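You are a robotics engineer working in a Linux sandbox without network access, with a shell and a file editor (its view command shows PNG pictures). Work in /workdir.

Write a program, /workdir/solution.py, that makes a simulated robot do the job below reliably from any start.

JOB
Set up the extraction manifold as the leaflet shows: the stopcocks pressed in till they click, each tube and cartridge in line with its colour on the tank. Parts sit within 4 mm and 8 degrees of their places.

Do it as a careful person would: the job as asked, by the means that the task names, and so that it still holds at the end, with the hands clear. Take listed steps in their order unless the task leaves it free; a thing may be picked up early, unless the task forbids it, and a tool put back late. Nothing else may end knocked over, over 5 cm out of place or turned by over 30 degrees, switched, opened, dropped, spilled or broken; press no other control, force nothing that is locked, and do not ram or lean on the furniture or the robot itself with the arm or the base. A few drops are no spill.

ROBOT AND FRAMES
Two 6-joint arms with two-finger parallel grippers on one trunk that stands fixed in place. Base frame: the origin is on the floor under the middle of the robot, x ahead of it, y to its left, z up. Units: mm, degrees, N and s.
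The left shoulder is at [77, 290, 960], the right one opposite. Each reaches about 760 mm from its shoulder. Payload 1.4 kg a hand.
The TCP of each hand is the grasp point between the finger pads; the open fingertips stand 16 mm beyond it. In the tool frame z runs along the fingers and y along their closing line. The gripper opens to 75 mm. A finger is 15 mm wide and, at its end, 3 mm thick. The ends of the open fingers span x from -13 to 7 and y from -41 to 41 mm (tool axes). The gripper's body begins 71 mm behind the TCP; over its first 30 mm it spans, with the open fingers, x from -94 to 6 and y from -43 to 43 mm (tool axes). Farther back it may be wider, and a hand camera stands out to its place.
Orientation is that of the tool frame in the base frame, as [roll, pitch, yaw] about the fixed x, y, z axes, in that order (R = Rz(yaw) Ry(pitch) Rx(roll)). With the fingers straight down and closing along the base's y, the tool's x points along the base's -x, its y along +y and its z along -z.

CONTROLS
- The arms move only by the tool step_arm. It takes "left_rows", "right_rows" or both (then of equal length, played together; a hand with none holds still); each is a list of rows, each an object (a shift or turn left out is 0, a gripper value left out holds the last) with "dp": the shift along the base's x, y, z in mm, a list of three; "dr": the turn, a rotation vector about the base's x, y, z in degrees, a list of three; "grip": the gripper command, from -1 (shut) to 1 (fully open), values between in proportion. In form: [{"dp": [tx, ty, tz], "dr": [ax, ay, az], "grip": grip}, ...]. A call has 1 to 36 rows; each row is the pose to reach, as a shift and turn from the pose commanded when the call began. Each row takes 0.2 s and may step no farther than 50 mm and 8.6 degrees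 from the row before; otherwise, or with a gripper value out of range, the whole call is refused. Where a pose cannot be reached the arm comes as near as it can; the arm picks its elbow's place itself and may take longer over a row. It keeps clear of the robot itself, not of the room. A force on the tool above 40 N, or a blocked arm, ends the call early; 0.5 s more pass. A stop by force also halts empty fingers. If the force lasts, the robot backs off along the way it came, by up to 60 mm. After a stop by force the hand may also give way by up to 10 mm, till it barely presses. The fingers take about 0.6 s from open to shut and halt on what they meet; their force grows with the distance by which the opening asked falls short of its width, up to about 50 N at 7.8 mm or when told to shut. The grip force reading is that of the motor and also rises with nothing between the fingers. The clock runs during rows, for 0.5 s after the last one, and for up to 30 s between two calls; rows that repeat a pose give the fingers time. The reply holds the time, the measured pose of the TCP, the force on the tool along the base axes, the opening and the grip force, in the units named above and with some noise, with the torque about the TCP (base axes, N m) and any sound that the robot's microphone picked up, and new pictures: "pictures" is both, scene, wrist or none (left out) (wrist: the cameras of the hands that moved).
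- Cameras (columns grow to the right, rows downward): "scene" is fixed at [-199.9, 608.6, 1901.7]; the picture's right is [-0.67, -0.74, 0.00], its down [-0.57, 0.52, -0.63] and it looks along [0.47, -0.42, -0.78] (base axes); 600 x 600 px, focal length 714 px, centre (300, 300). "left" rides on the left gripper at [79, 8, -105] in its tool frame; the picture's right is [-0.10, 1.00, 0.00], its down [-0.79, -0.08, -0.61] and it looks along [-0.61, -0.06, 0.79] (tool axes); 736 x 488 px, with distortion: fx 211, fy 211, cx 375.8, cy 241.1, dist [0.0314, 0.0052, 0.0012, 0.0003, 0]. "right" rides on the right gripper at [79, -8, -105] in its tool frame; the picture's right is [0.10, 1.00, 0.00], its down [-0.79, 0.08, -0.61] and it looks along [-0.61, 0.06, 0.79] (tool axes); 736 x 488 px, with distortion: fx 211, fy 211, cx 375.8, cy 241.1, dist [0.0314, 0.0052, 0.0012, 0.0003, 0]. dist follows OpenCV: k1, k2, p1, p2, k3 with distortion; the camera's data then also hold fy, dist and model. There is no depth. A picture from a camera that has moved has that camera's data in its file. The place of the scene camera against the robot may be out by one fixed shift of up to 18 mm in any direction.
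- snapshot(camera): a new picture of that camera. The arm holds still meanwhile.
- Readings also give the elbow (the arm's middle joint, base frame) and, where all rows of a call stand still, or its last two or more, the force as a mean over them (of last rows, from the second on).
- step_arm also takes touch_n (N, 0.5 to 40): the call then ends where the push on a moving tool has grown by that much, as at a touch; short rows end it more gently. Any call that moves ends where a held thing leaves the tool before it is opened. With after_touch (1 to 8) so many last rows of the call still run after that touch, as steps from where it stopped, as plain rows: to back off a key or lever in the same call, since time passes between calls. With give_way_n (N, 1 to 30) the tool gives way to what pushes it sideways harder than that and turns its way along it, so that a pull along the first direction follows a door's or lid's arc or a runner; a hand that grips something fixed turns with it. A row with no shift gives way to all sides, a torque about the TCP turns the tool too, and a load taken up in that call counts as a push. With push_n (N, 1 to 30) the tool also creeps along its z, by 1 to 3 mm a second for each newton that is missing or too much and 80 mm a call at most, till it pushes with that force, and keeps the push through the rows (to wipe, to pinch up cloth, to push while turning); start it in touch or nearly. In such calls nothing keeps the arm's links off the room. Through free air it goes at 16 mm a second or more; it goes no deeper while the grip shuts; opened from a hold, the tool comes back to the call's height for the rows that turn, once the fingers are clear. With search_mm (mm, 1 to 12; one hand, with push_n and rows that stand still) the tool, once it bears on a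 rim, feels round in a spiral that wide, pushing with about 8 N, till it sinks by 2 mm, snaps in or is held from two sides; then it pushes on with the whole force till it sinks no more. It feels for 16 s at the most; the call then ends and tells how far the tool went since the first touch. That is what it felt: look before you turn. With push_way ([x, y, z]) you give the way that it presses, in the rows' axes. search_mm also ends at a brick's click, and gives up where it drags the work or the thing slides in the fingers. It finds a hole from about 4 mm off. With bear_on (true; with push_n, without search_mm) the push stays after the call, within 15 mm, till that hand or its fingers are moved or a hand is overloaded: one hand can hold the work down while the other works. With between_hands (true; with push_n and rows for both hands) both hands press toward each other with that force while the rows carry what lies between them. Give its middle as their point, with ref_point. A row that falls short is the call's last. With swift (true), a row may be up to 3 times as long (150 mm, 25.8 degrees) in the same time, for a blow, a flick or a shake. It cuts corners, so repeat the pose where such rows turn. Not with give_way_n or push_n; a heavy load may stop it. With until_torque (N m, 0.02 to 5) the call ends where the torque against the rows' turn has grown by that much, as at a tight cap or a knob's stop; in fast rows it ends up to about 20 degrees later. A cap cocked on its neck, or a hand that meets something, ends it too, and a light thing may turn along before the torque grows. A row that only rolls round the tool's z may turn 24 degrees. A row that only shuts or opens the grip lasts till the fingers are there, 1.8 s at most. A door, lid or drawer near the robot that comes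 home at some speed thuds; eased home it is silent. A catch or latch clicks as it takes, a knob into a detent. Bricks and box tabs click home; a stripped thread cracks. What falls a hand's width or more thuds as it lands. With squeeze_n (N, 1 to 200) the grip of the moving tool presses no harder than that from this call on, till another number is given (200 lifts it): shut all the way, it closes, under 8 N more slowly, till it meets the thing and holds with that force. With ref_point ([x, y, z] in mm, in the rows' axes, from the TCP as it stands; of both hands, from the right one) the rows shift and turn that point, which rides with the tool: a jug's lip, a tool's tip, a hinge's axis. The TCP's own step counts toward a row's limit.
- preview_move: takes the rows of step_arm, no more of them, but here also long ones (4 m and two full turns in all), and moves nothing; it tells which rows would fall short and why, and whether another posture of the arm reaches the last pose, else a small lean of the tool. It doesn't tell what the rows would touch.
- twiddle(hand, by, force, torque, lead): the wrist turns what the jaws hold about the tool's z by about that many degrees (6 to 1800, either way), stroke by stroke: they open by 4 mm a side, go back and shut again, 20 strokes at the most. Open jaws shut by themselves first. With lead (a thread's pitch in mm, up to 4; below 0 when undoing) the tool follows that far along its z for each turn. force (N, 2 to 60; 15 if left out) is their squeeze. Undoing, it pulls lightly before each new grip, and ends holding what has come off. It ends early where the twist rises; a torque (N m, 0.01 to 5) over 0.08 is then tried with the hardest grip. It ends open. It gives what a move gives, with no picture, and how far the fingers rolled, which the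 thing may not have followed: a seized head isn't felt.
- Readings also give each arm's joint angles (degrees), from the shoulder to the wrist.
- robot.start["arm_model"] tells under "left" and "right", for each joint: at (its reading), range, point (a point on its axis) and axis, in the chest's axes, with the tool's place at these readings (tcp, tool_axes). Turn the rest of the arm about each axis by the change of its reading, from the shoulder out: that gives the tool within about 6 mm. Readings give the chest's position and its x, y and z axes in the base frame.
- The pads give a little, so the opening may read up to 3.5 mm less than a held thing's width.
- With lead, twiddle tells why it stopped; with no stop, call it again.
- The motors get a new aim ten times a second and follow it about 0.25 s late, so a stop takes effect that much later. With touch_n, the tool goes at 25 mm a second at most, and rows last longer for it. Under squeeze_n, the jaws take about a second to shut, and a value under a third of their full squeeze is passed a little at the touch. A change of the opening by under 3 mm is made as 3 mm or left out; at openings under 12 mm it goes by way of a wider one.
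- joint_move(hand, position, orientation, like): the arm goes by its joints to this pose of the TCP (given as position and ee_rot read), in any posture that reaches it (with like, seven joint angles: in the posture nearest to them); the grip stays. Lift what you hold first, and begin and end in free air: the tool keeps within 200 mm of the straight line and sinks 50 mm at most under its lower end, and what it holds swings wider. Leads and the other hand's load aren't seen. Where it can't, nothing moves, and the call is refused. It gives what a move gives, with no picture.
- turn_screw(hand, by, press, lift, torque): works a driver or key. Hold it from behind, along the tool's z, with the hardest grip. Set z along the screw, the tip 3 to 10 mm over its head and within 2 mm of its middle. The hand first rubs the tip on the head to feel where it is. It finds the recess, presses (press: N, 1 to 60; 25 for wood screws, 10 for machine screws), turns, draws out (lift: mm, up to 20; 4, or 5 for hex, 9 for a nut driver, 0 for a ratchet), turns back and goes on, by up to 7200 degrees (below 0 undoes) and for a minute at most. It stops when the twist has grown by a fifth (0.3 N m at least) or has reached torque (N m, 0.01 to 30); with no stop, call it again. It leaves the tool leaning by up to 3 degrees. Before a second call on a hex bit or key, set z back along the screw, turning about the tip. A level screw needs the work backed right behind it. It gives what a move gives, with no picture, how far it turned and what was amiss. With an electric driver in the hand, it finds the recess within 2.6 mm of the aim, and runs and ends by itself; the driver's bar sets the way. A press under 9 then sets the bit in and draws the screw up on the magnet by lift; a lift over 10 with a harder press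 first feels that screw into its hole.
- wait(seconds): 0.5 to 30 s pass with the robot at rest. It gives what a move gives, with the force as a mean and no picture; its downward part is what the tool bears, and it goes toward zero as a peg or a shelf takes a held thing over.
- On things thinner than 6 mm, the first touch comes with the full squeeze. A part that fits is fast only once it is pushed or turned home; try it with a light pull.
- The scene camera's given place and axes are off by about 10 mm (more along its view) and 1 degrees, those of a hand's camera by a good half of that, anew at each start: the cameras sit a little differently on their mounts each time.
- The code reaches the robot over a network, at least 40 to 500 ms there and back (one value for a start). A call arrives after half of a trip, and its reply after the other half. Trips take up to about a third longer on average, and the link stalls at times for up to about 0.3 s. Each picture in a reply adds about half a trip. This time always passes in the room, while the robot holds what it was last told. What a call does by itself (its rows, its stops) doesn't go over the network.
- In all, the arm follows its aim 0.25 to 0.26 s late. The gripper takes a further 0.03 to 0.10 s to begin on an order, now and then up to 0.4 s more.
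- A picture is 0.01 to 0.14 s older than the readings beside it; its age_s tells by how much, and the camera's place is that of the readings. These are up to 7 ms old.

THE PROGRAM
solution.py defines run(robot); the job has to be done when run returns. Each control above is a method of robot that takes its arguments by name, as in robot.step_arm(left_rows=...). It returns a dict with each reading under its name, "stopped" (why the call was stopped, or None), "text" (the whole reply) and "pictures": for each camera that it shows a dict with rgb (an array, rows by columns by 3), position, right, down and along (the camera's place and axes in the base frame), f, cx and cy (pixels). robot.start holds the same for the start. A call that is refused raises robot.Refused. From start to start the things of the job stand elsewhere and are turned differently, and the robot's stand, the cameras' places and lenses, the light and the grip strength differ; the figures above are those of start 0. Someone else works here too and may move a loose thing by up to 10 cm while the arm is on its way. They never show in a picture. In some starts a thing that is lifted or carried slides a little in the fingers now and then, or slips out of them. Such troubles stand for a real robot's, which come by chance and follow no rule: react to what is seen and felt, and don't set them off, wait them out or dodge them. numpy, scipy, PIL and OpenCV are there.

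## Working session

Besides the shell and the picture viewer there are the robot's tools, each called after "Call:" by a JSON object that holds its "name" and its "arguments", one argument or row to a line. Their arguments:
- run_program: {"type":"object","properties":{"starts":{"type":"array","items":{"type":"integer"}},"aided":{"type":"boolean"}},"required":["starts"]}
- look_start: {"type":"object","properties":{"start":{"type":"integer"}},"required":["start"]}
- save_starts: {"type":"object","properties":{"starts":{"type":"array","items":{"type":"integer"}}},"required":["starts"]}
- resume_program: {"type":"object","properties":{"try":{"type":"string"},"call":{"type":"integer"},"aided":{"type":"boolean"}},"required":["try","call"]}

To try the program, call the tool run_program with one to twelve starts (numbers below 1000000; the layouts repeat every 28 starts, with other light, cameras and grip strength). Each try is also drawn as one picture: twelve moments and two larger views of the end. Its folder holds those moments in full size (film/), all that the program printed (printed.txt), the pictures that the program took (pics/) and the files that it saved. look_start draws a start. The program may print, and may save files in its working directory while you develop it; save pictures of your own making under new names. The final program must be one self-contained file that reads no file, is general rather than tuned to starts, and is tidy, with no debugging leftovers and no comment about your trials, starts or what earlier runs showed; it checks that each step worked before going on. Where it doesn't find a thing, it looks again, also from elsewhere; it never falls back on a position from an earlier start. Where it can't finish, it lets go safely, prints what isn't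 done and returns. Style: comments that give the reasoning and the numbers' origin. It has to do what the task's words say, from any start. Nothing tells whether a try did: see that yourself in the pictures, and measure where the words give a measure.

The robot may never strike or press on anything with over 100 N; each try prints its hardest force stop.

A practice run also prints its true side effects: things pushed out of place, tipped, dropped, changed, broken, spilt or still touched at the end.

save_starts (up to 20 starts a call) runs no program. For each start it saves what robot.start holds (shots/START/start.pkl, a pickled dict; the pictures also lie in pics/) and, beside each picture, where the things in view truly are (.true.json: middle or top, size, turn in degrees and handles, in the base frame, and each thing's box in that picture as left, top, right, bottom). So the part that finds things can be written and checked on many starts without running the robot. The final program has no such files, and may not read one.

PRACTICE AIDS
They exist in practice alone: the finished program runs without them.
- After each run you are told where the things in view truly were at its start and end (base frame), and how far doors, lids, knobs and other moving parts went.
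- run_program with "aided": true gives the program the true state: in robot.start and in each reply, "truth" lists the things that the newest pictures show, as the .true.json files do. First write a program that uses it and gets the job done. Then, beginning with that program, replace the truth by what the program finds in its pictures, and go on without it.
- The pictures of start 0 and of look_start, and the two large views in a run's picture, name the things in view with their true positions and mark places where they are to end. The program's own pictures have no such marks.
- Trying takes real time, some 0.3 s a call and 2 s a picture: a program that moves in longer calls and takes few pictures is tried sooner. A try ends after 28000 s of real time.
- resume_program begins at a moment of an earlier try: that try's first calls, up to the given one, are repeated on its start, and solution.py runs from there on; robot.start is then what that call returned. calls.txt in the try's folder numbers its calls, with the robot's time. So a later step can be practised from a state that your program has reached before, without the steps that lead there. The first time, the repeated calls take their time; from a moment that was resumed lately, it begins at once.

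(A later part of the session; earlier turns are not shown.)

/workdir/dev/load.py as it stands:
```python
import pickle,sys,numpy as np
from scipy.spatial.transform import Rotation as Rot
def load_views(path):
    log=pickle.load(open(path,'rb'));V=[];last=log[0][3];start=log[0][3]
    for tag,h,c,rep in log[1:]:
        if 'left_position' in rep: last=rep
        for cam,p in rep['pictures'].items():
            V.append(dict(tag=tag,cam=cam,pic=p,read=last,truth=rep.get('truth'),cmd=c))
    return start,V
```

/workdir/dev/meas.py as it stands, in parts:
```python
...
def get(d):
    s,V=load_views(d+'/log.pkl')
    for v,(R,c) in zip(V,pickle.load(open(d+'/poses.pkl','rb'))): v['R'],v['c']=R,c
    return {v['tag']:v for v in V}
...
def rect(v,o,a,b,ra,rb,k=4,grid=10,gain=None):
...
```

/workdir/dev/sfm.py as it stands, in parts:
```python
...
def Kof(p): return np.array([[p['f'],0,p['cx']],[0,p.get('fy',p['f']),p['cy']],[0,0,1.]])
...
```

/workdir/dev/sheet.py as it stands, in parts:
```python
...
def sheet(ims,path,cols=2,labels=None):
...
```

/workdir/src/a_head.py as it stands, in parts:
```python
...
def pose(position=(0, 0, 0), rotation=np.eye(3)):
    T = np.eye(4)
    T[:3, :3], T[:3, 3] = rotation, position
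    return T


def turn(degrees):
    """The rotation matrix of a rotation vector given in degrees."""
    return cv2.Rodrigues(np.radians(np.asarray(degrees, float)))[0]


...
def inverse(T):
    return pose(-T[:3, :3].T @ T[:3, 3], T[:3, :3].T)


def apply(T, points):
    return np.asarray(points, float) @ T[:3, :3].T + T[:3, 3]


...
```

View /workdir/tmp/s0.png

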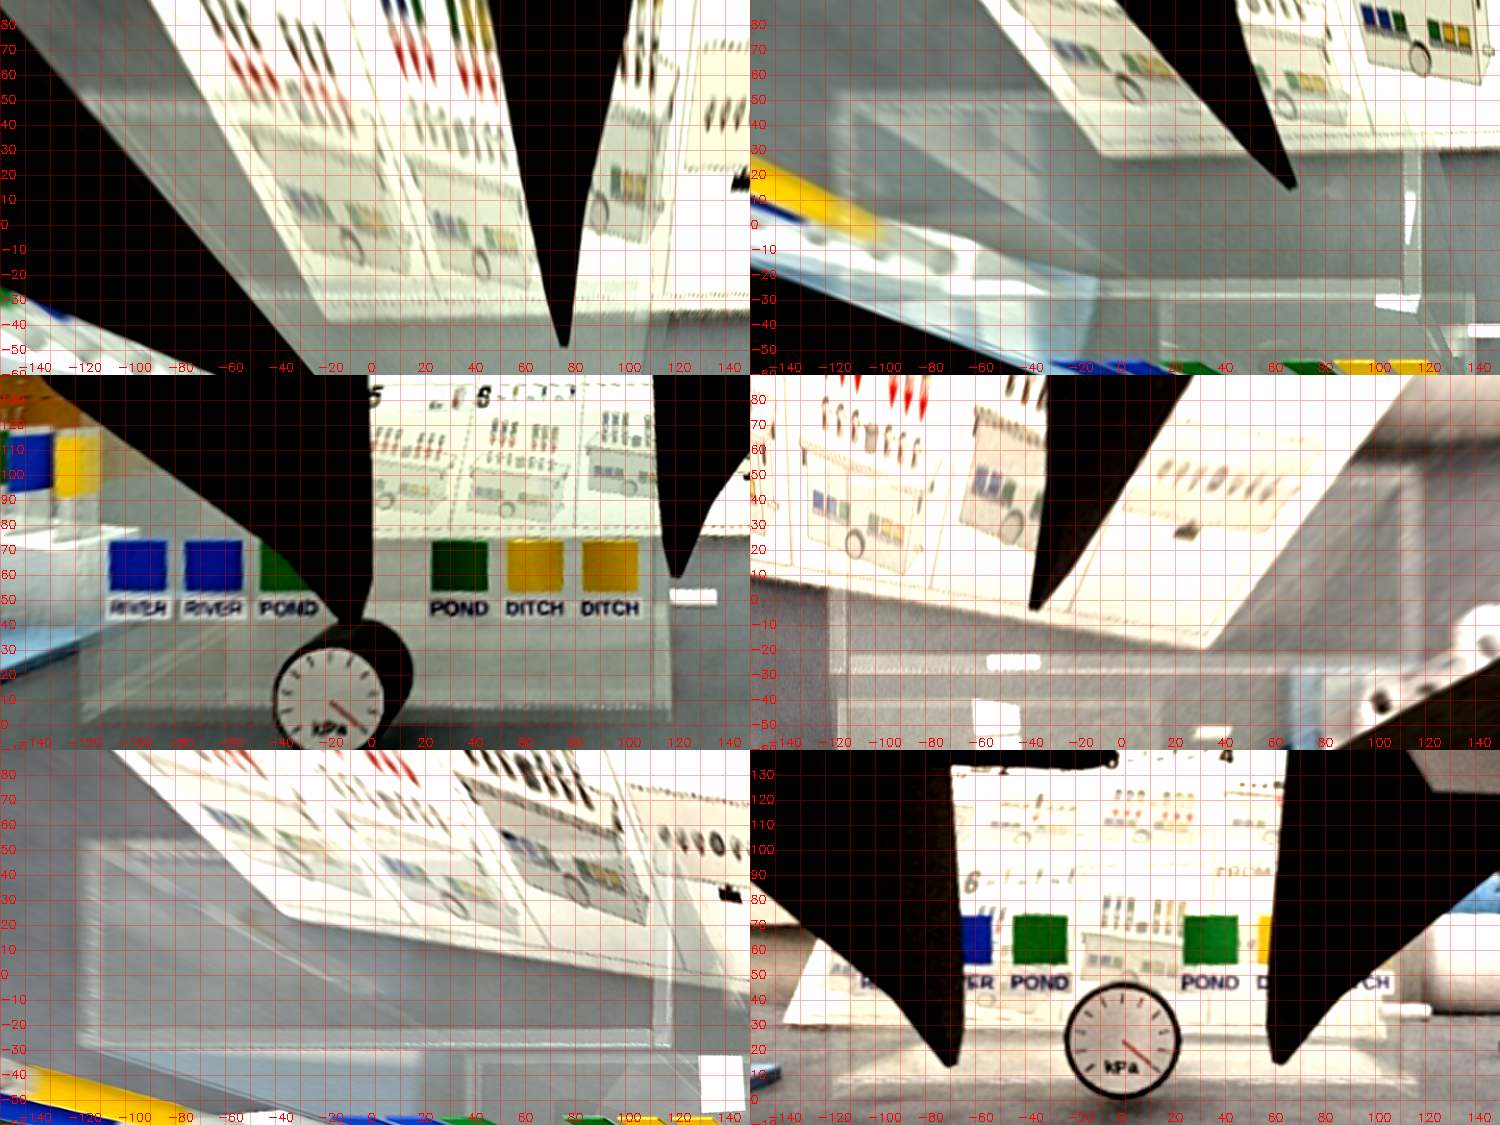

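```bash
cd /workdir; cat > dev/fing0.py <<'EOF'
import sys;sys.path.insert(0,'dev')
from gfit3 import *
from sfm import Kof
r=Run('runs/004_start0');P={v['tag']:v for v in r.V}
def tool(v,h): return pose(v['read'][h+'_position'],Rotation.from_euler('xyz',v['read'][h+'_ee_rot'],degrees=True).as_matrix())
v=P['r3'];M=inverse(tool(v,'right'))@v['P'].given;M=pose([2.1,-.9,4.0],np.eye(3))@M;M[:3,:3]=turn([-.65,-.3,-.14])@M[:3,:3]
def ray(p):
    uv=np.array([735-(180+(p[0]+.5)/1.9-.5),487-(80+(p[1]+.5)/1.9-.5)])
    x=cv2.undistortPoints(uv[None,None],Kof(v['pic']),np.array(v['pic']['dist']))[0,0];return M[:3,:3]@np.r_[x,1]
c=M[:3,3];print(c)
for n,p,y in [('tipL',(234,342),37.5),('farL',(242,312),37.5),('topL',(238,57),37.5),('baseL',(122,115),37.5),('tipR',(457,358),-37.5),('farR',(453,330),-37.5),('topR',(481,122),-37.5),('baseR',(578,124),-37.5)]:
    d=ray(p);print(n,c+d*(y-c[1])/d[1])
for n,p,q,s in [('tipL',(228,342),(308,347),1),('outL',(22,105),(163,115),1),('kinkL',(160,243),(248,250),1),('tipR',(462,358),(378,351),-1),('outR',(718,88),(538,84),-1),('baseL',(122,115),(263,117),1)]:
    a,b=ray(p),ray(q);t=np.linalg.lstsq(np.c_[a,-b],np.array([0,28*s,0.]),rcond=None)[0];print(n,c+a*t[0],c+b*t[1])
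# side view from the other hand
from meas import rect
V=get('runs/004_start0');ims=[]
for t,tt in (('l31','r30'),('r32o','r32')):
    w=V[t];w['R'],w['c']=w['R'],w['c'];rr=V[tt];T=pose(rr['c'],rr['R'])@inverse(M);half=rr['read']['right_width']/2
    ims.append(rect(w,apply(T,[0,half+3,0]),T[:3,0],-T[:3,2],(-130,110),(-30,190),3,gain=(0,150)))
sheet(ims,'tmp/s0.png',2)
EOF
python3 dev/fing0.py
```

```text
[  79.99   -8.21 -100.36]
tipL [ 5.9  37.5  13.96]
farL [-6.21 37.5  12.47]
topL [-54.82  37.5  -51.4 ]
baseL [ 12.51  37.5  -66.06]
tipR [  7.18 -37.5   10.88]
farR [ -5.47 -37.5   12.78]
topR [-45.54 -37.5  -39.37]
baseR [ 15.63 -37.5  -69.13]
tipL [ 5.63 39.85 14.66] [ 5.24 11.86 14.41]
outL [  4.43  62.55 -62.62] [  4.51  34.55 -62.47]
kinkL [ -9.64  58.65 -15.34] [ -9.42  30.65 -15.11]
tipR [  4.68 -40.09  14.45] [  4.61 -12.09  14.4 ]
outR [  3.02 -61.89 -69.01] [  2.84 -33.9  -69.46]
baseL [  4.71  42.79 -62.1 ] [  4.29  14.82 -62.97]
```

View /workdir/tmp/s0.png

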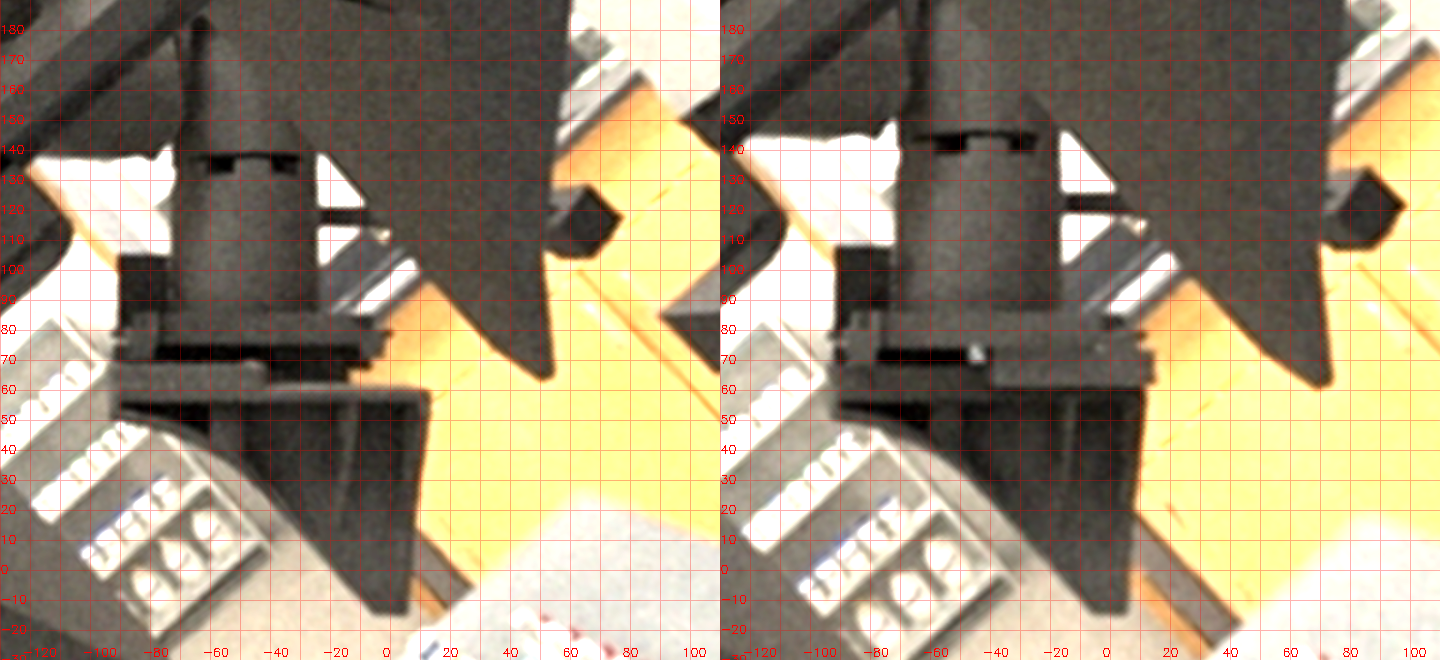

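```bash
cd /workdir && ls -la . src dev runs && cat src/a_head.py src/b_shape.py
```

```text
.:
total 44
drwxr-xr-x  9 agent agent 4096 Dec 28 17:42 .
drwxr-xr-x 22 root  root  4096 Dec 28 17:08 ..
drwxr-xr-x  2 agent agent 4096 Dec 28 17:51 dev
drwxr-xr-x  2 agent agent 4096 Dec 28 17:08 pics
drwxr-xr-x  5 agent agent 4096 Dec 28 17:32 runs
drwxr-xr-x 30 agent agent 4096 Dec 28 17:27 shots
-rw-r--r--  1 agent agent 5724 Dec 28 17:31 solution.py
drwxr-xr-x  2 agent agent 4096 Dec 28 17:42 src
drwxr-xr-x  3 agent agent 4096 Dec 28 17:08 start0
drwxr-xr-x  2 agent agent 4096 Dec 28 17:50 tmp

dev:
total 84
drwxr-xr-x 2 agent agent 4096 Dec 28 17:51 .
drwxr-xr-x 9 agent agent 4096 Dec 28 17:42 ..
-rw-r--r-- 1 agent agent 1615 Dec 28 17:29 base0.py
-rw-r--r-- 1 agent agent 1601 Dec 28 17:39 calviews.py
-rw-r--r-- 1 agent agent 2689 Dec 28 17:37 errm.py
-rw-r--r-- 1 agent agent 1760 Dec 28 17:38 errm2.py
-rw-r--r-- 1 agent agent 1559 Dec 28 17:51 errm3.py
-rw-r--r-- 1 agent agent 1221 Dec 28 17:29 ex1.py
-rw-r--r-- 1 agent agent 2520 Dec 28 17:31 ex2.py
-rw-r--r-- 1 agent agent 1543 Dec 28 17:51 fing0.py
-rw-r--r-- 1 agent agent 3678 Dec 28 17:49 geo.py
-rw-r--r-- 1 agent agent 2854 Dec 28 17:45 gfit.py
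-rw-r--r-- 1 agent agent 3895 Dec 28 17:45 gfit2.py
-rw-r--r-- 1 agent agent 1308 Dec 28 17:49 gfit3.py
-rw-r--r-- 1 agent agent 1589 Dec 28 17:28 kin.py
-rw-r--r-- 1 agent agent  407 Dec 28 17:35 load.py
-rw-r--r-- 1 agent agent 1795 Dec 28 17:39 meas.py
-rw-r--r-- 1 agent agent 1342 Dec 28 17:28 reach.py
-rw-r--r-- 1 agent agent 6150 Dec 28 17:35 sfm.py
-rw-r--r-- 1 agent agent  608 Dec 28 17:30 sheet.py

runs:
total 20
drwxr-xr-x 5 agent agent 4096 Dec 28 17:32 .
drwxr-xr-x 9 agent agent 4096 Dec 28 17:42 ..
drwxr-xr-x 4 agent agent 4096 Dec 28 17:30 003_start0
drwxr-xr-x 4 agent agent 4096 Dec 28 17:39 004_start0
drwxr-xr-x 4 agent agent 4096 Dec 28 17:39 004_start6

src:
total 24
drwxr-xr-x 2 agent agent 4096 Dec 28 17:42 .
drwxr-xr-x 9 agent agent 4096 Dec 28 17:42 ..
-rw-r--r-- 1 agent agent  820 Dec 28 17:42 a_head.py
-rw-r--r-- 1 agent agent 8390 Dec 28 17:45 b_shape.py
import cv2
import numpy as np
from scipy.spatial import ConvexHull
from scipy.spatial.transform import Rotation

X, Y, Z = np.eye(3)


# ---------------------------------------------------------------- poses

def pose(position=(0, 0, 0), rotation=np.eye(3)):
    T = np.eye(4)
    T[:3, :3], T[:3, 3] = rotation, position
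    return T


def turn(degrees):
    """The rotation matrix of a rotation vector given in degrees."""
    return cv2.Rodrigues(np.radians(np.asarray(degrees, float)))[0]


def turn_of(R):
    return np.degrees(Rotation.from_matrix(R[:3, :3]).as_rotvec())


def inverse(T):
    return pose(-T[:3, :3].T @ T[:3, 3], T[:3, :3].T)


def apply(T, points):
    return np.asarray(points, float) @ T[:3, :3].T + T[:3, 3]


def unit(v):
    return v / (np.linalg.norm(v, axis=-1, keepdims=True) + 1e-12)


# ---------------------------------------------------------------- shapes

# How the inside of an edge compares with what lies beyond it in a picture.
LIGHT, DARK, VIVID, ANY = range(4)


class Shape:
    """A thing as the cameras see it: sampled edges, and convex solids that hide what is behind them."""

    def __init__(self, spacing=4.1):
        self.spacing = spacing
        self.edges = np.zeros((0, 16))   # place, tangent, outward, seen face, hidden face, tone
        self.flanks = np.zeros((0, 5))   # point of an upright cylinder's axis, radius, tone
        self.corners = []                # the corners of each solid
        self.faces = []                  # and its planes

    def add(self, place, tangent, outward, seen, hidden, tone):
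        columns = [np.broadcast_to(v, place.shape) for v in (place, tangent, outward, seen, hidden)]
        self.edges = np.vstack([self.edges, np.column_stack(columns + [np.full(len(place), tone)])])

    def solid(self, corners):
        self.corners.append(np.array(corners, float))
        self.faces.append(np.unique(ConvexHull(corners).equations.round(6), axis=0))

    def line(self, a, b, outward, seen, hidden, tone, trim=1.5):
        a, b = np.array(a, float), np.array(b, float)
        length = np.linalg.norm(b - a)
        if length > 2 * trim:
            along = np.linspace(trim, length - trim, int(length / self.spacing) + 2)
            self.add(a + np.outer(along, unit(b - a)), unit(b - a), outward, seen, hidden, tone)

    def spokes(self, radius, axes=(X, Y)):
        angles = np.linspace(0, 2 * np.pi, max(12, int(7 * radius / self.spacing)), endpoint=False)
        return np.outer(np.cos(angles), axes[0]) + np.outer(np.sin(angles), axes[1])

    def box(self, x, y, z, tone=None, trim=4.0):
        """Of a box only the outline counts: the edges between a seen and a hidden face."""
        spans = np.array([x, y, z], float)
        self.solid([(a, b, c) for a in x for b in y for c in z])
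        for k in range(3 if tone is not None else 0):
            i, j = (k + 1) % 3, (k + 2) % 3
            for low_i, low_j in np.ndindex(2, 2):
                ends = np.zeros((2, 3))
                ends[:, k], ends[:, i], ends[:, j] = spans[k], spans[i, low_i], spans[j, low_j]
                one, other = np.eye(3)[i] * (2 * low_i - 1), np.eye(3)[j] * (2 * low_j - 1)
                if k < 2:
                    self.line(*ends, one + other, one, other, tone, trim)
                    self.line(*ends, one + other, other, one, tone, trim)

    def cylinder(self, x, z, radius, tone=None, rims="", opaque=True):
        """An upright cylinder at (x, 0). Rims: t, b its top's and bottom's outline; n the top's near arc."""
        out = self.spokes(radius)
        low, high = (x * X + h * Z + radius * out for h in z)
        if opaque:
            self.solid([(x + radius * np.cos(a), radius * np.sin(a), h) for a in np.arange(12) * np.pi / 6 for h in z])
        if tone is None:
            return
        along = np.cross(Z, out)
        if "t" in rims:
            self.add(high, along, out + Z, Z, out, tone)
        if "n" in rims:
            self.add(high, along, Z, out, -out, tone)
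        if "b" in rims:
            self.add(low, along, -Z, out, -out, tone)
        heights = np.linspace(z[0] + 1.5, z[1] - 1.5, int((z[1] - z[0]) / self.spacing * 1.5) + 1)
        self.flanks = np.vstack([self.flanks, [(x, 0, h, radius, tone) for h in heights]])

    def disc(self, centre, radius, tone, axes=(X, Y)):
        out, face = self.spokes(radius, axes), np.cross(*axes)
        self.add(centre + radius * out, np.cross(face, out), out, face, -face, tone)

    def outline(self, eye):
        """Places, tangents, outward directions and tones of the edges, and which of them face the eye."""
        place, tangent, outward, seen, hidden = np.split(self.edges[:, :15], 5, axis=1)
        sight = unit(eye - place)
        facing = ((seen * sight).sum(1) > 0.2) & ((hidden * sight).sum(1) < 0)
        axis, radius, tone = self.flanks[:, :3], self.flanks[:, 3:4], self.flanks[:, 4]
        level = (eye - axis) * (1, 1, 0)
        near = np.minimum(radius / np.linalg.norm(level, axis=1, keepdims=True), 0.99)
        sides = [near * unit(level) + sign * np.sqrt(1 - near ** 2) * np.cross(Z, unit(level)) for sign in (1, -1)]
        upright = np.tile(Z, (2 * len(axis), 1))
        return (np.vstack([place] + [axis + radius * side for side in sides]), np.vstack([tangent, upright]),
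                np.vstack([outward] + sides), np.r_[self.edges[:, 15], tone, tone].astype(int),
                np.r_[facing, np.ones(len(upright), bool)])

    def hides(self, eye, points):
        """Which points lie behind a solid, seen from the eye. Solids shrink a little, to spare their own edges."""
        hidden = np.zeros(len(points), bool)
        rays = (points - eye).T
        for faces in self.faces:
            rate = faces[:, :3] @ rays + 1e-9
            cross = -(faces[:, :3] @ eye + faces[:, 3] + 0.3)[:, None] / rate
            hidden |= np.where(rate < 0, cross, 0).max(0) < np.where(rate > 0, cross, 1).min(0).clip(max=1)
        return hidden


# ---------------------------------------------------------------- pictures

class Picture:
    def __init__(self, data):
        self.rgb = np.asarray(data["rgb"], np.float32)
        self.size = np.array(self.rgb.shape[1::-1])
        self.focus = np.array([data["f"], data.get("fy", data["f"])])
        self.middle = np.array([data["cx"], data["cy"]])
        self.distortion = data.get("dist", np.zeros(5))
        axes = Rotation.from_matrix(np.array([data["right"], data["down"], data["along"]]).T).as_matrix()
        self.given = pose(data["position"], axes)

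    def pixels(self, points):
        """Pixels of points in the camera's frame, by OpenCV's lens model."""
        depth = np.maximum(points[..., 2], 1.0)
        x, y = points[..., 0] / depth, points[..., 1] / depth
        k1, k2, p1, p2, k3 = self.distortion
        r = x * x + y * y
        gain = 1 + r * (k1 + r * (k2 + r * k3))
        bent = np.stack([x * gain + 2 * p1 * x * y + p2 * (r + 2 * x * x),
                         y * gain + 2 * p2 * x * y + p1 * (r + 2 * y * y)], -1)
        return np.clip(bent * self.focus + self.middle, -1e4, 1e4)

    def shows(self, pixels, margin=6):
        return ((pixels > margin) & (pixels < self.size - 1 - margin)).all(-1)

    def sample(self, pixels):
        """Colours at an array of rows by columns of pixels."""
        return cv2.remap(self.rgb, pixels.astype(np.float32), None, cv2.INTER_CUBIC, borderMode=cv2.BORDER_REPLICATE)

    def find_edges(self, pixels, normals, tones, spread):
        """For each expected edge point: how far along its normal the picture has it, and its contrast there.

        Spread is how far off the expectation may be, in pixels. A contrast of 0 means that none was found."""
        reach = min(2.5 * spread.max(), 40) + 3
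        steps = np.arange(-reach, reach + 0.1, 0.5)
        line = pixels[:, None] + steps[:, None] * normals[:, None]
        beside = normals[:, None, ::-1] * (1, -1)
        profile = sum(self.sample(line + k * beside) for k in (-1, 0, 1)) / 3
        slope = np.linalg.norm(profile[:, 4:-2] - profile[:, 2:-4], axis=2) / np.sqrt(3)
        inside, outside = profile[:, :-6], profile[:, 6:]
        steps = steps[3:-3]
        lighter = inside.mean(2) - outside.mean(2)
        richer = np.ptp(inside, axis=2) - np.ptp(outside, axis=2)
        contrast = np.choose(tones[:, None], [lighter, -lighter, np.where(richer > 20, richer, 0), np.abs(lighter)])
        peak = np.zeros(slope.shape, bool)
        peak[:, 1:-1] = (slope[:, 1:-1] > slope[:, :-2]) & (slope[:, 1:-1] >= slope[:, 2:])
        # A step of 10 grey levels stands clear of the grain; beyond 60, nearness alone decides.
        score = peak * (contrast > 10) * np.minimum(contrast, 60) * np.exp(-0.5 * (steps / spread[:, None]) ** 2)
        rows, best = np.arange(len(pixels)), np.clip(score.argmax(1), 1, len(steps) - 2)
        before, at, after = (slope[rows, best + k] for k in (-1, 0, 1))
        offset = steps[best] + 0.25 * (before - after) / np.minimum(before - 2 * at + after, -1e-6)
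        found = (score[rows, best] > 0) & (np.abs(steps[best]) < 2.5 * spread)
        return np.where(found, offset, 0), found * contrast[rows, best], np.sign(lighter[rows, best])
```

```bash
cd /workdir && cat dev/kin.py dev/base0.py dev/geo.py dev/errm.py
```

```text
import numpy as np
from scipy.spatial.transform import Rotation as Rot
from scipy.optimize import least_squares
J=[0,1,3,4,5,6]
def rv(v): return Rot.from_rotvec(v).as_matrix()
def hand_R(head,tilt,side=0.):
    return Rot.from_euler('z',head,degrees=True).as_matrix()@Rot.from_euler('y',-tilt,degrees=True).as_matrix()@Rot.from_euler('x',side,degrees=True).as_matrix()@np.diag([-1.,1,-1])
class Kin:
    def __init__(s,m,chest=(0,0,960)):
        s.q0=np.array(m['at'])[J]; s.pt=np.array(m['point'])[J]+chest; a=np.array(m['axis'])[J]; s.ax=a/np.linalg.norm(a,axis=1)[:,None]
        s.rng=np.array(m['range'])[J]; s.p0=np.array(m['tcp'])+chest; s.R0=Rot.from_matrix(np.array(m['tool_axes']).T).as_matrix()
    def fk(s,q,full=False):
        R=np.eye(3);t=np.zeros(3);P=[];A=[]
        for i in range(6):
            P.append(R@s.pt[i]+t);A.append(R@s.ax[i])
            r=rv(s.ax[i]*np.radians(q[i]-s.q0[i]))
            t=t+R@(s.pt[i]-r@s.pt[i]);R=R@r
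        if full: return R@s.p0+t,R@s.R0,np.array(P),np.array(A)
        return R@s.p0+t,R@s.R0
    def ik(s,p,R,q=None):
        q=s.q0.copy() if q is None else np.array(q,float)
        for it in range(60):
            a,b,P,A=s.fk(q,True)
            e=np.r_[p-a,200*Rot.from_matrix(R@b.T).as_rotvec()]
            Jm=np.vstack([np.cross(A,a-P).T,200*A.T])
            dq=np.degrees(np.linalg.solve(Jm.T@Jm+25*np.eye(6),Jm.T@e))
            dq*=min(1,20/max(1e-9,np.abs(dq).max()))
            qn=np.clip(q+dq,s.rng[:,0],s.rng[:,1])
            if np.abs(qn-q).max()<1e-2: break
            q=qn
        return q,np.linalg.norm(e)
import pickle,time
class Hand:
    def __init__(s,robot,name,log):
        s.r=robot;s.n=name;s.log=log;s.k=Kin(robot.start['arm_model'][name]);s.last=robot.start
        s.cp,s.cR=s.pose()
    def pose(s,rep=None):
        rep=rep or s.last
        return np.array(rep[s.n+'_position'],float),Rot.from_euler('xyz',rep[s.n+'_ee_rot'],degrees=True).as_matrix()
    def rows(s,p,R,step=30,turn=6,grip=None,hold=0):
        d=np.array(p,float)-s.cp;w=np.degrees(Rot.from_matrix(R@s.cR.T).as_rotvec())
        n=int(min(36-hold,max(1,np.ceil(max(np.linalg.norm(d)/step,np.linalg.norm(w)/turn)))))
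        rows=[{'dp':(d*(i+1)/n).tolist(),'dr':(w*(i+1)/n).tolist()} for i in range(n)]
        rows+=[dict(rows[-1]) for _ in range(hold)]
        if grip is not None:
            for r in rows:r['grip']=grip
        return rows
    def move(s,p,R=None,step=30,turn=6,grip=None,hold=0,tag='',**kw):
        R=s.cR if R is None else R
        rep=s.r.step_arm(**{s.n+'_rows':s.rows(p,R,step,turn,grip,hold)},**kw)
        s.cp,s.cR=np.array(p,float),R;s.last=rep
        a,b=s.pose()
        print(tag,s.n,'t',rep['time_s'],'cmd',np.round(p,1),'err',np.round(a-p,1),np.round(np.degrees(Rot.from_matrix(b@R.T).as_rotvec()),1),'F',rep[s.n+'_force'],'w',rep[s.n+'_width'],rep['stopped'])
        s.log.append((tag,s.n,(s.cp,s.cR),rep))
        return rep
    def cam_pose(s,c,head,tilt):
        R=hand_R(head,tilt); return np.array(c,float)-R@np.array([79,8 if s.n=='left' else -8,-105.]),R
    def snap(s,tag,cam=None):
        rep=s.r.snapshot(camera=cam or s.n); s.log.append((tag,cam or s.n,(s.cp,s.cR),rep)); return rep
exec(open('/workdir/src/a_head.py').read()+open('/workdir/src/b_shape.py').read())
G=dict(p0=34.,p1=64.,p2=96.,
 lid_x=134.,lid_y=46.,lid_lo=30.,lid_top=40.,knob_r=12.,knob_top=64.,port_r=5.5,port_top=47.,port_hole=2.4,leg_x=126.,leg_y=30.,leg_r=3.,
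 rk_x=109.5,rk_y=19.,rk_top=60.,rk_lo=56.,rk_hole=9.5,post_r=6.,post_top=110.,rb_x=109.5,rb_y=32.5,rb_top=4.,rm_top=26.,
 tk_y=-36.,lab_w=11.5,lab_lo=49.,lab_hi=71.,g_y=-62.,g_z=30.,g_r=18.,g_r2=20.,tk_x=120.,tk_top=125.,
 tb_r=8.2,tb_lo=65.,tb_hi=95.,ts_x=118.,ts_y=15.,ts_top=50.,
 cb_r=7.7,cb_lo=40.,cb_hi=68.,cf_r=10.,cf_top=75.,cf_hole=6.,cs_x=118.,cs_y=15.,cs_top=38.,
 ss_y=-68.5,ss_x=113.,ss_w=9.,ss_top=12.,sc_r=6.,sc_top=36.,sc_hole=2.4,h_lo=14.,h_hi=28.,h_y0=-14.,h_y1=-10.,h_w=1.5,
 ml_x=135.,ml_y0=-180.,ml_y1=25.,mr_x=125.,mr_y0=-85.,mr_y1=150.)
G.update(rk_th=4,mt=0.,mb=-8.,sb=0.,p2=94,lid_x=133.5,lid_y=45.5,lid_lo=28,lid_top=37,knob_top=62,port_r=6,port_top=45,lab_lo=52,lab_hi=73,g_z=26,tk_y=-36,tb_lo=63,ts_y=17,ts_top=44,sc_top=33,h_lo=13,h_hi=23,rk_top=62,rk_lo=58,rk_hole=9,rk_x=107)
def ports(g): return [-g['p2'],-g['p1'],-g['p0'],g['p0'],g['p1'],g['p2']]
ROW=np.arange(-100,101,40.)
def lid(g):
    s=Shape();s.box((-g['lid_x'],g['lid_x']),(-g['lid_y'],g['lid_y']),(g['lid_lo'],g['lid_top']),LIGHT)
    s.cylinder(0,(g['lid_top'],g['knob_top']),g['knob_r'],DARK,'tb')
    for x in ports(g):
        s.cylinder(x,(g['lid_top'],g['port_top']),g['port_r'],DARK,'tb');s.disc(np.array([x,0,g['port_top']]),g['port_hole'],DARK)
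    return s
def rack(g):
    s=Shape();s.box((-g['rk_x'],g['rk_x']),(-g['rk_y'],g['rk_y']),(g['rk_top']-g['rk_th'],g['rk_top']),LIGHT,7)
    s.box((-g['rb_x'],g['rb_x']),(-g['rb_y'],g['rb_y']),(g['sb'],g['rb_top']),LIGHT,7)
    s.box((-g['rk_x'],g['rk_x']),(-g['rk_y'],g['rk_y']),(g['rm_top']-4,g['rm_top']))
    s.cylinder(0,(g['rk_top'],g['post_top']),g['post_r'],ANY,'tb')
    for x in ports(g): s.disc(np.array([x,0,g['rk_top']]),g['rk_hole'],DARK)
    return s
def tank(g):
    s=Shape();y=g['tk_y']
    for x in ports(g):
        a,b,lo,hi=x-g['lab_w'],x+g['lab_w'],g['lab_lo'],g['lab_hi']
        for p,q,o in (((a,y,lo),(a,y,hi),-X),((b,y,lo),(b,y,hi),X),((a,y,lo),(b,y,lo),-Z),((a,y,hi),(b,y,hi),Z)): s.line(p,q,o,-Y,Y,VIVID,3)
    s.disc(np.array([0,g['g_y'],g['g_z']]),g['g_r'],LIGHT,(X,Z))
    return s
def tubes(g):
    s=Shape();s.box((-g['ts_x'],g['ts_x']),(-g['ts_y'],g['ts_y']),(g['sb'],g['ts_top']),LIGHT,6)
    s.box((-g['ml_x'],g['ml_x']),(g['ml_y0'],g['ml_y1']),(g['mb'],g['mt']),VIVID,6)
    for x in ROW: s.cylinder(x,(g['tb_lo'],g['tb_hi']),g['tb_r'],VIVID,'nb')
    return s
def carts(g):
    s=Shape();s.box((-g['cs_x'],g['cs_x']),(-g['cs_y'],g['cs_y']),(g['sb'],g['cs_top']),LIGHT,6)
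    s.box((-g['mr_x'],g['mr_x']),(g['mr_y0'],g['mr_y1']),(g['mb'],g['mt']),VIVID,6)
    for x in ROW:
        s.cylinder(x,(g['cb_lo'],g['cb_hi']),g['cb_r'],VIVID,'nb');s.cylinder(x,(g['cf_top']-2,g['cf_top']),g['cf_r']);s.disc(np.array([x,0,g['cf_top']]),g['cf_r'],LIGHT)
    return s
def cocks(g):
    s=Shape();s.box((-g['ss_x'],g['ss_x']),(-g['ss_w'],g['ss_w']),(g['sb'],g['ss_top']),LIGHT,6)
    for x in ROW:
        s.cylinder(x,(g['ss_top'],g['sc_top']),g['sc_r'],LIGHT,'t');s.disc(np.array([x,0,g['sc_top']]),g['sc_hole'],DARK)
        s.box((x-g['h_w'],x+g['h_w']),(g['h_y0'],g['h_y1']),(g['h_lo'],g['h_hi']),VIVID,1)
        for sx in (-1,1):
            for yy,sy in ((g['h_y0'],-1),(g['h_y1'],1)):
                a,b=(x+sx*g['h_w'],yy,g['h_lo']),(x+sx*g['h_w'],yy,g['h_hi'])
                s.line(a,b,sx*X+sy*Y,sx*X,sy*Y,VIVID);s.line(a,b,sx*X+sy*Y,sy*Y,sx*X,VIVID)

    return s
SH=dict(lid=lid,rack=rack,tank=tank,tubes=tubes,carts=carts,cocks=cocks)
import sys,pickle
sys.path.insert(0,'dev')
from load import *
from kin import *
from sfm import Rof
np.set_printoptions(precision=2,suppress=True,linewidth=170)
def torque(k,q):
    p,R,P,A=k.fk(q,True)
    hand=p+R@np.array([-44,0,-110.])
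    coms=[(1,1.2,(P[1]+P[2])/2),(2,0.85,(P[2]+P[3])/2),(3,0.46,(P[3]+P[4])/2),(4,0.35,P[5]),(5,0.75,hand)]
    t=np.zeros(6)
    for l,m,c in coms:
        for j in range(l+1): t[j]+=A[j]@np.cross(c-P[j],[0,0,-9.81*m/1000])
    return t
def prep(d):
    s,V=load_views(d+'/log.pkl');S,X=pickle.load(open(d+'/sfm.pkl','rb'))
    K={h:Kin(s['arm_model'][h]) for h in ('left','right')};mount={};prev={}
    for h in K:
        p=s['pictures'][h];R=Rot.from_euler('xyz',s[h+'_ee_rot'],degrees=True).as_matrix()
        Rs=[];ps=[]
        for v in V:
            if v['cam']==h:
                R=Rot.from_euler('xyz',v['read'][h+'_ee_rot'],degrees=True).as_matrix();Rs.append(R.T@Rof(v['pic']));ps.append(R.T@(v['pic']['position']-v['read'][h+'_position']))
        mount[h]=(Rot.from_matrix(Rs).mean().as_matrix(),np.mean(ps,0));prev[h]=K[h].q0
    for v,(R,c,n) in zip(V,S):
        h=v['cam'];v['R'],v['c'],v['n']=R,c,n
        Rt=Rof(v['pic'])@mount[h][0].T;pt=v['pic']['position']-Rt@mount[h][1]
        q0=np.array(v['read'][h+'_joint angles'])[J]
        v['q'],e=K[h].ik(pt,Rt,q0);v['dqik']=v['q']-q0;v['tool']=(pt,Rt)
        v['tau']=torque(K[h],v['q']);v['mv']=v['q']-prev[h];prev[h]=v['q']
        _,_,v['P'],v['A']=K[h].fk(v['q'],True)
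    return s,V,K,mount,X
if __name__=='__main__':
  for d in sys.argv[1:]:
    s,V,K,mount,X=prep(d)
    print(mount, np.std([v['dqik'] for v in V],0),np.mean([v['dqik'] for v in V],0))
    V=[v for v in V if v['n']>100 and not v['tag'].endswith('o')]
    for mode in (0,1,2,3):
        def res(x,pr=True):
            G=rv(x[:3]/57.3);out=[]
            for v in V:
                h=v['cam'];a=x[7:][:30] if h=='left' else x[37:]
                dq=a[:6]+(mode>=1)*a[12:18]*v['tau']+(mode>=2)*a[18:24]*np.tanh(v['tau']/0.05)+(mode>=3)*a[24:30]*np.tanh(v['mv']/1)
                p,R=K[h].fk(v['q']+dq);Rc=R@mount[h][0]@rv(a[6:9]/57.3);c=p+R@(mount[h][1]+a[9:12])
                c0=np.array([450,0,900]);cc=G@(v['c']-c0)*(1+x[6]/100)+c0+x[3:6]
                out.append(np.r_[cc-c,np.degrees(Rot.from_matrix(G@v['R']@Rc.T).as_rotvec())*8])
            return np.r_[np.ravel(out),x*0.05] if pr else np.array(out)
        x=least_squares(res,np.zeros(67),loss='soft_l1',f_scale=0.5,max_nfev=15).x;r=res(x,False);r[:,3:]/=8
        print('mode',mode,'rms',r.std(0),'sim',x[:7])
        for a in (x[7:37],x[37:]): print('   off',a[:6],'mount',a[6:12],'comp',a[12:18],'\n      sign',a[18:24],'mv',a[24:])
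```

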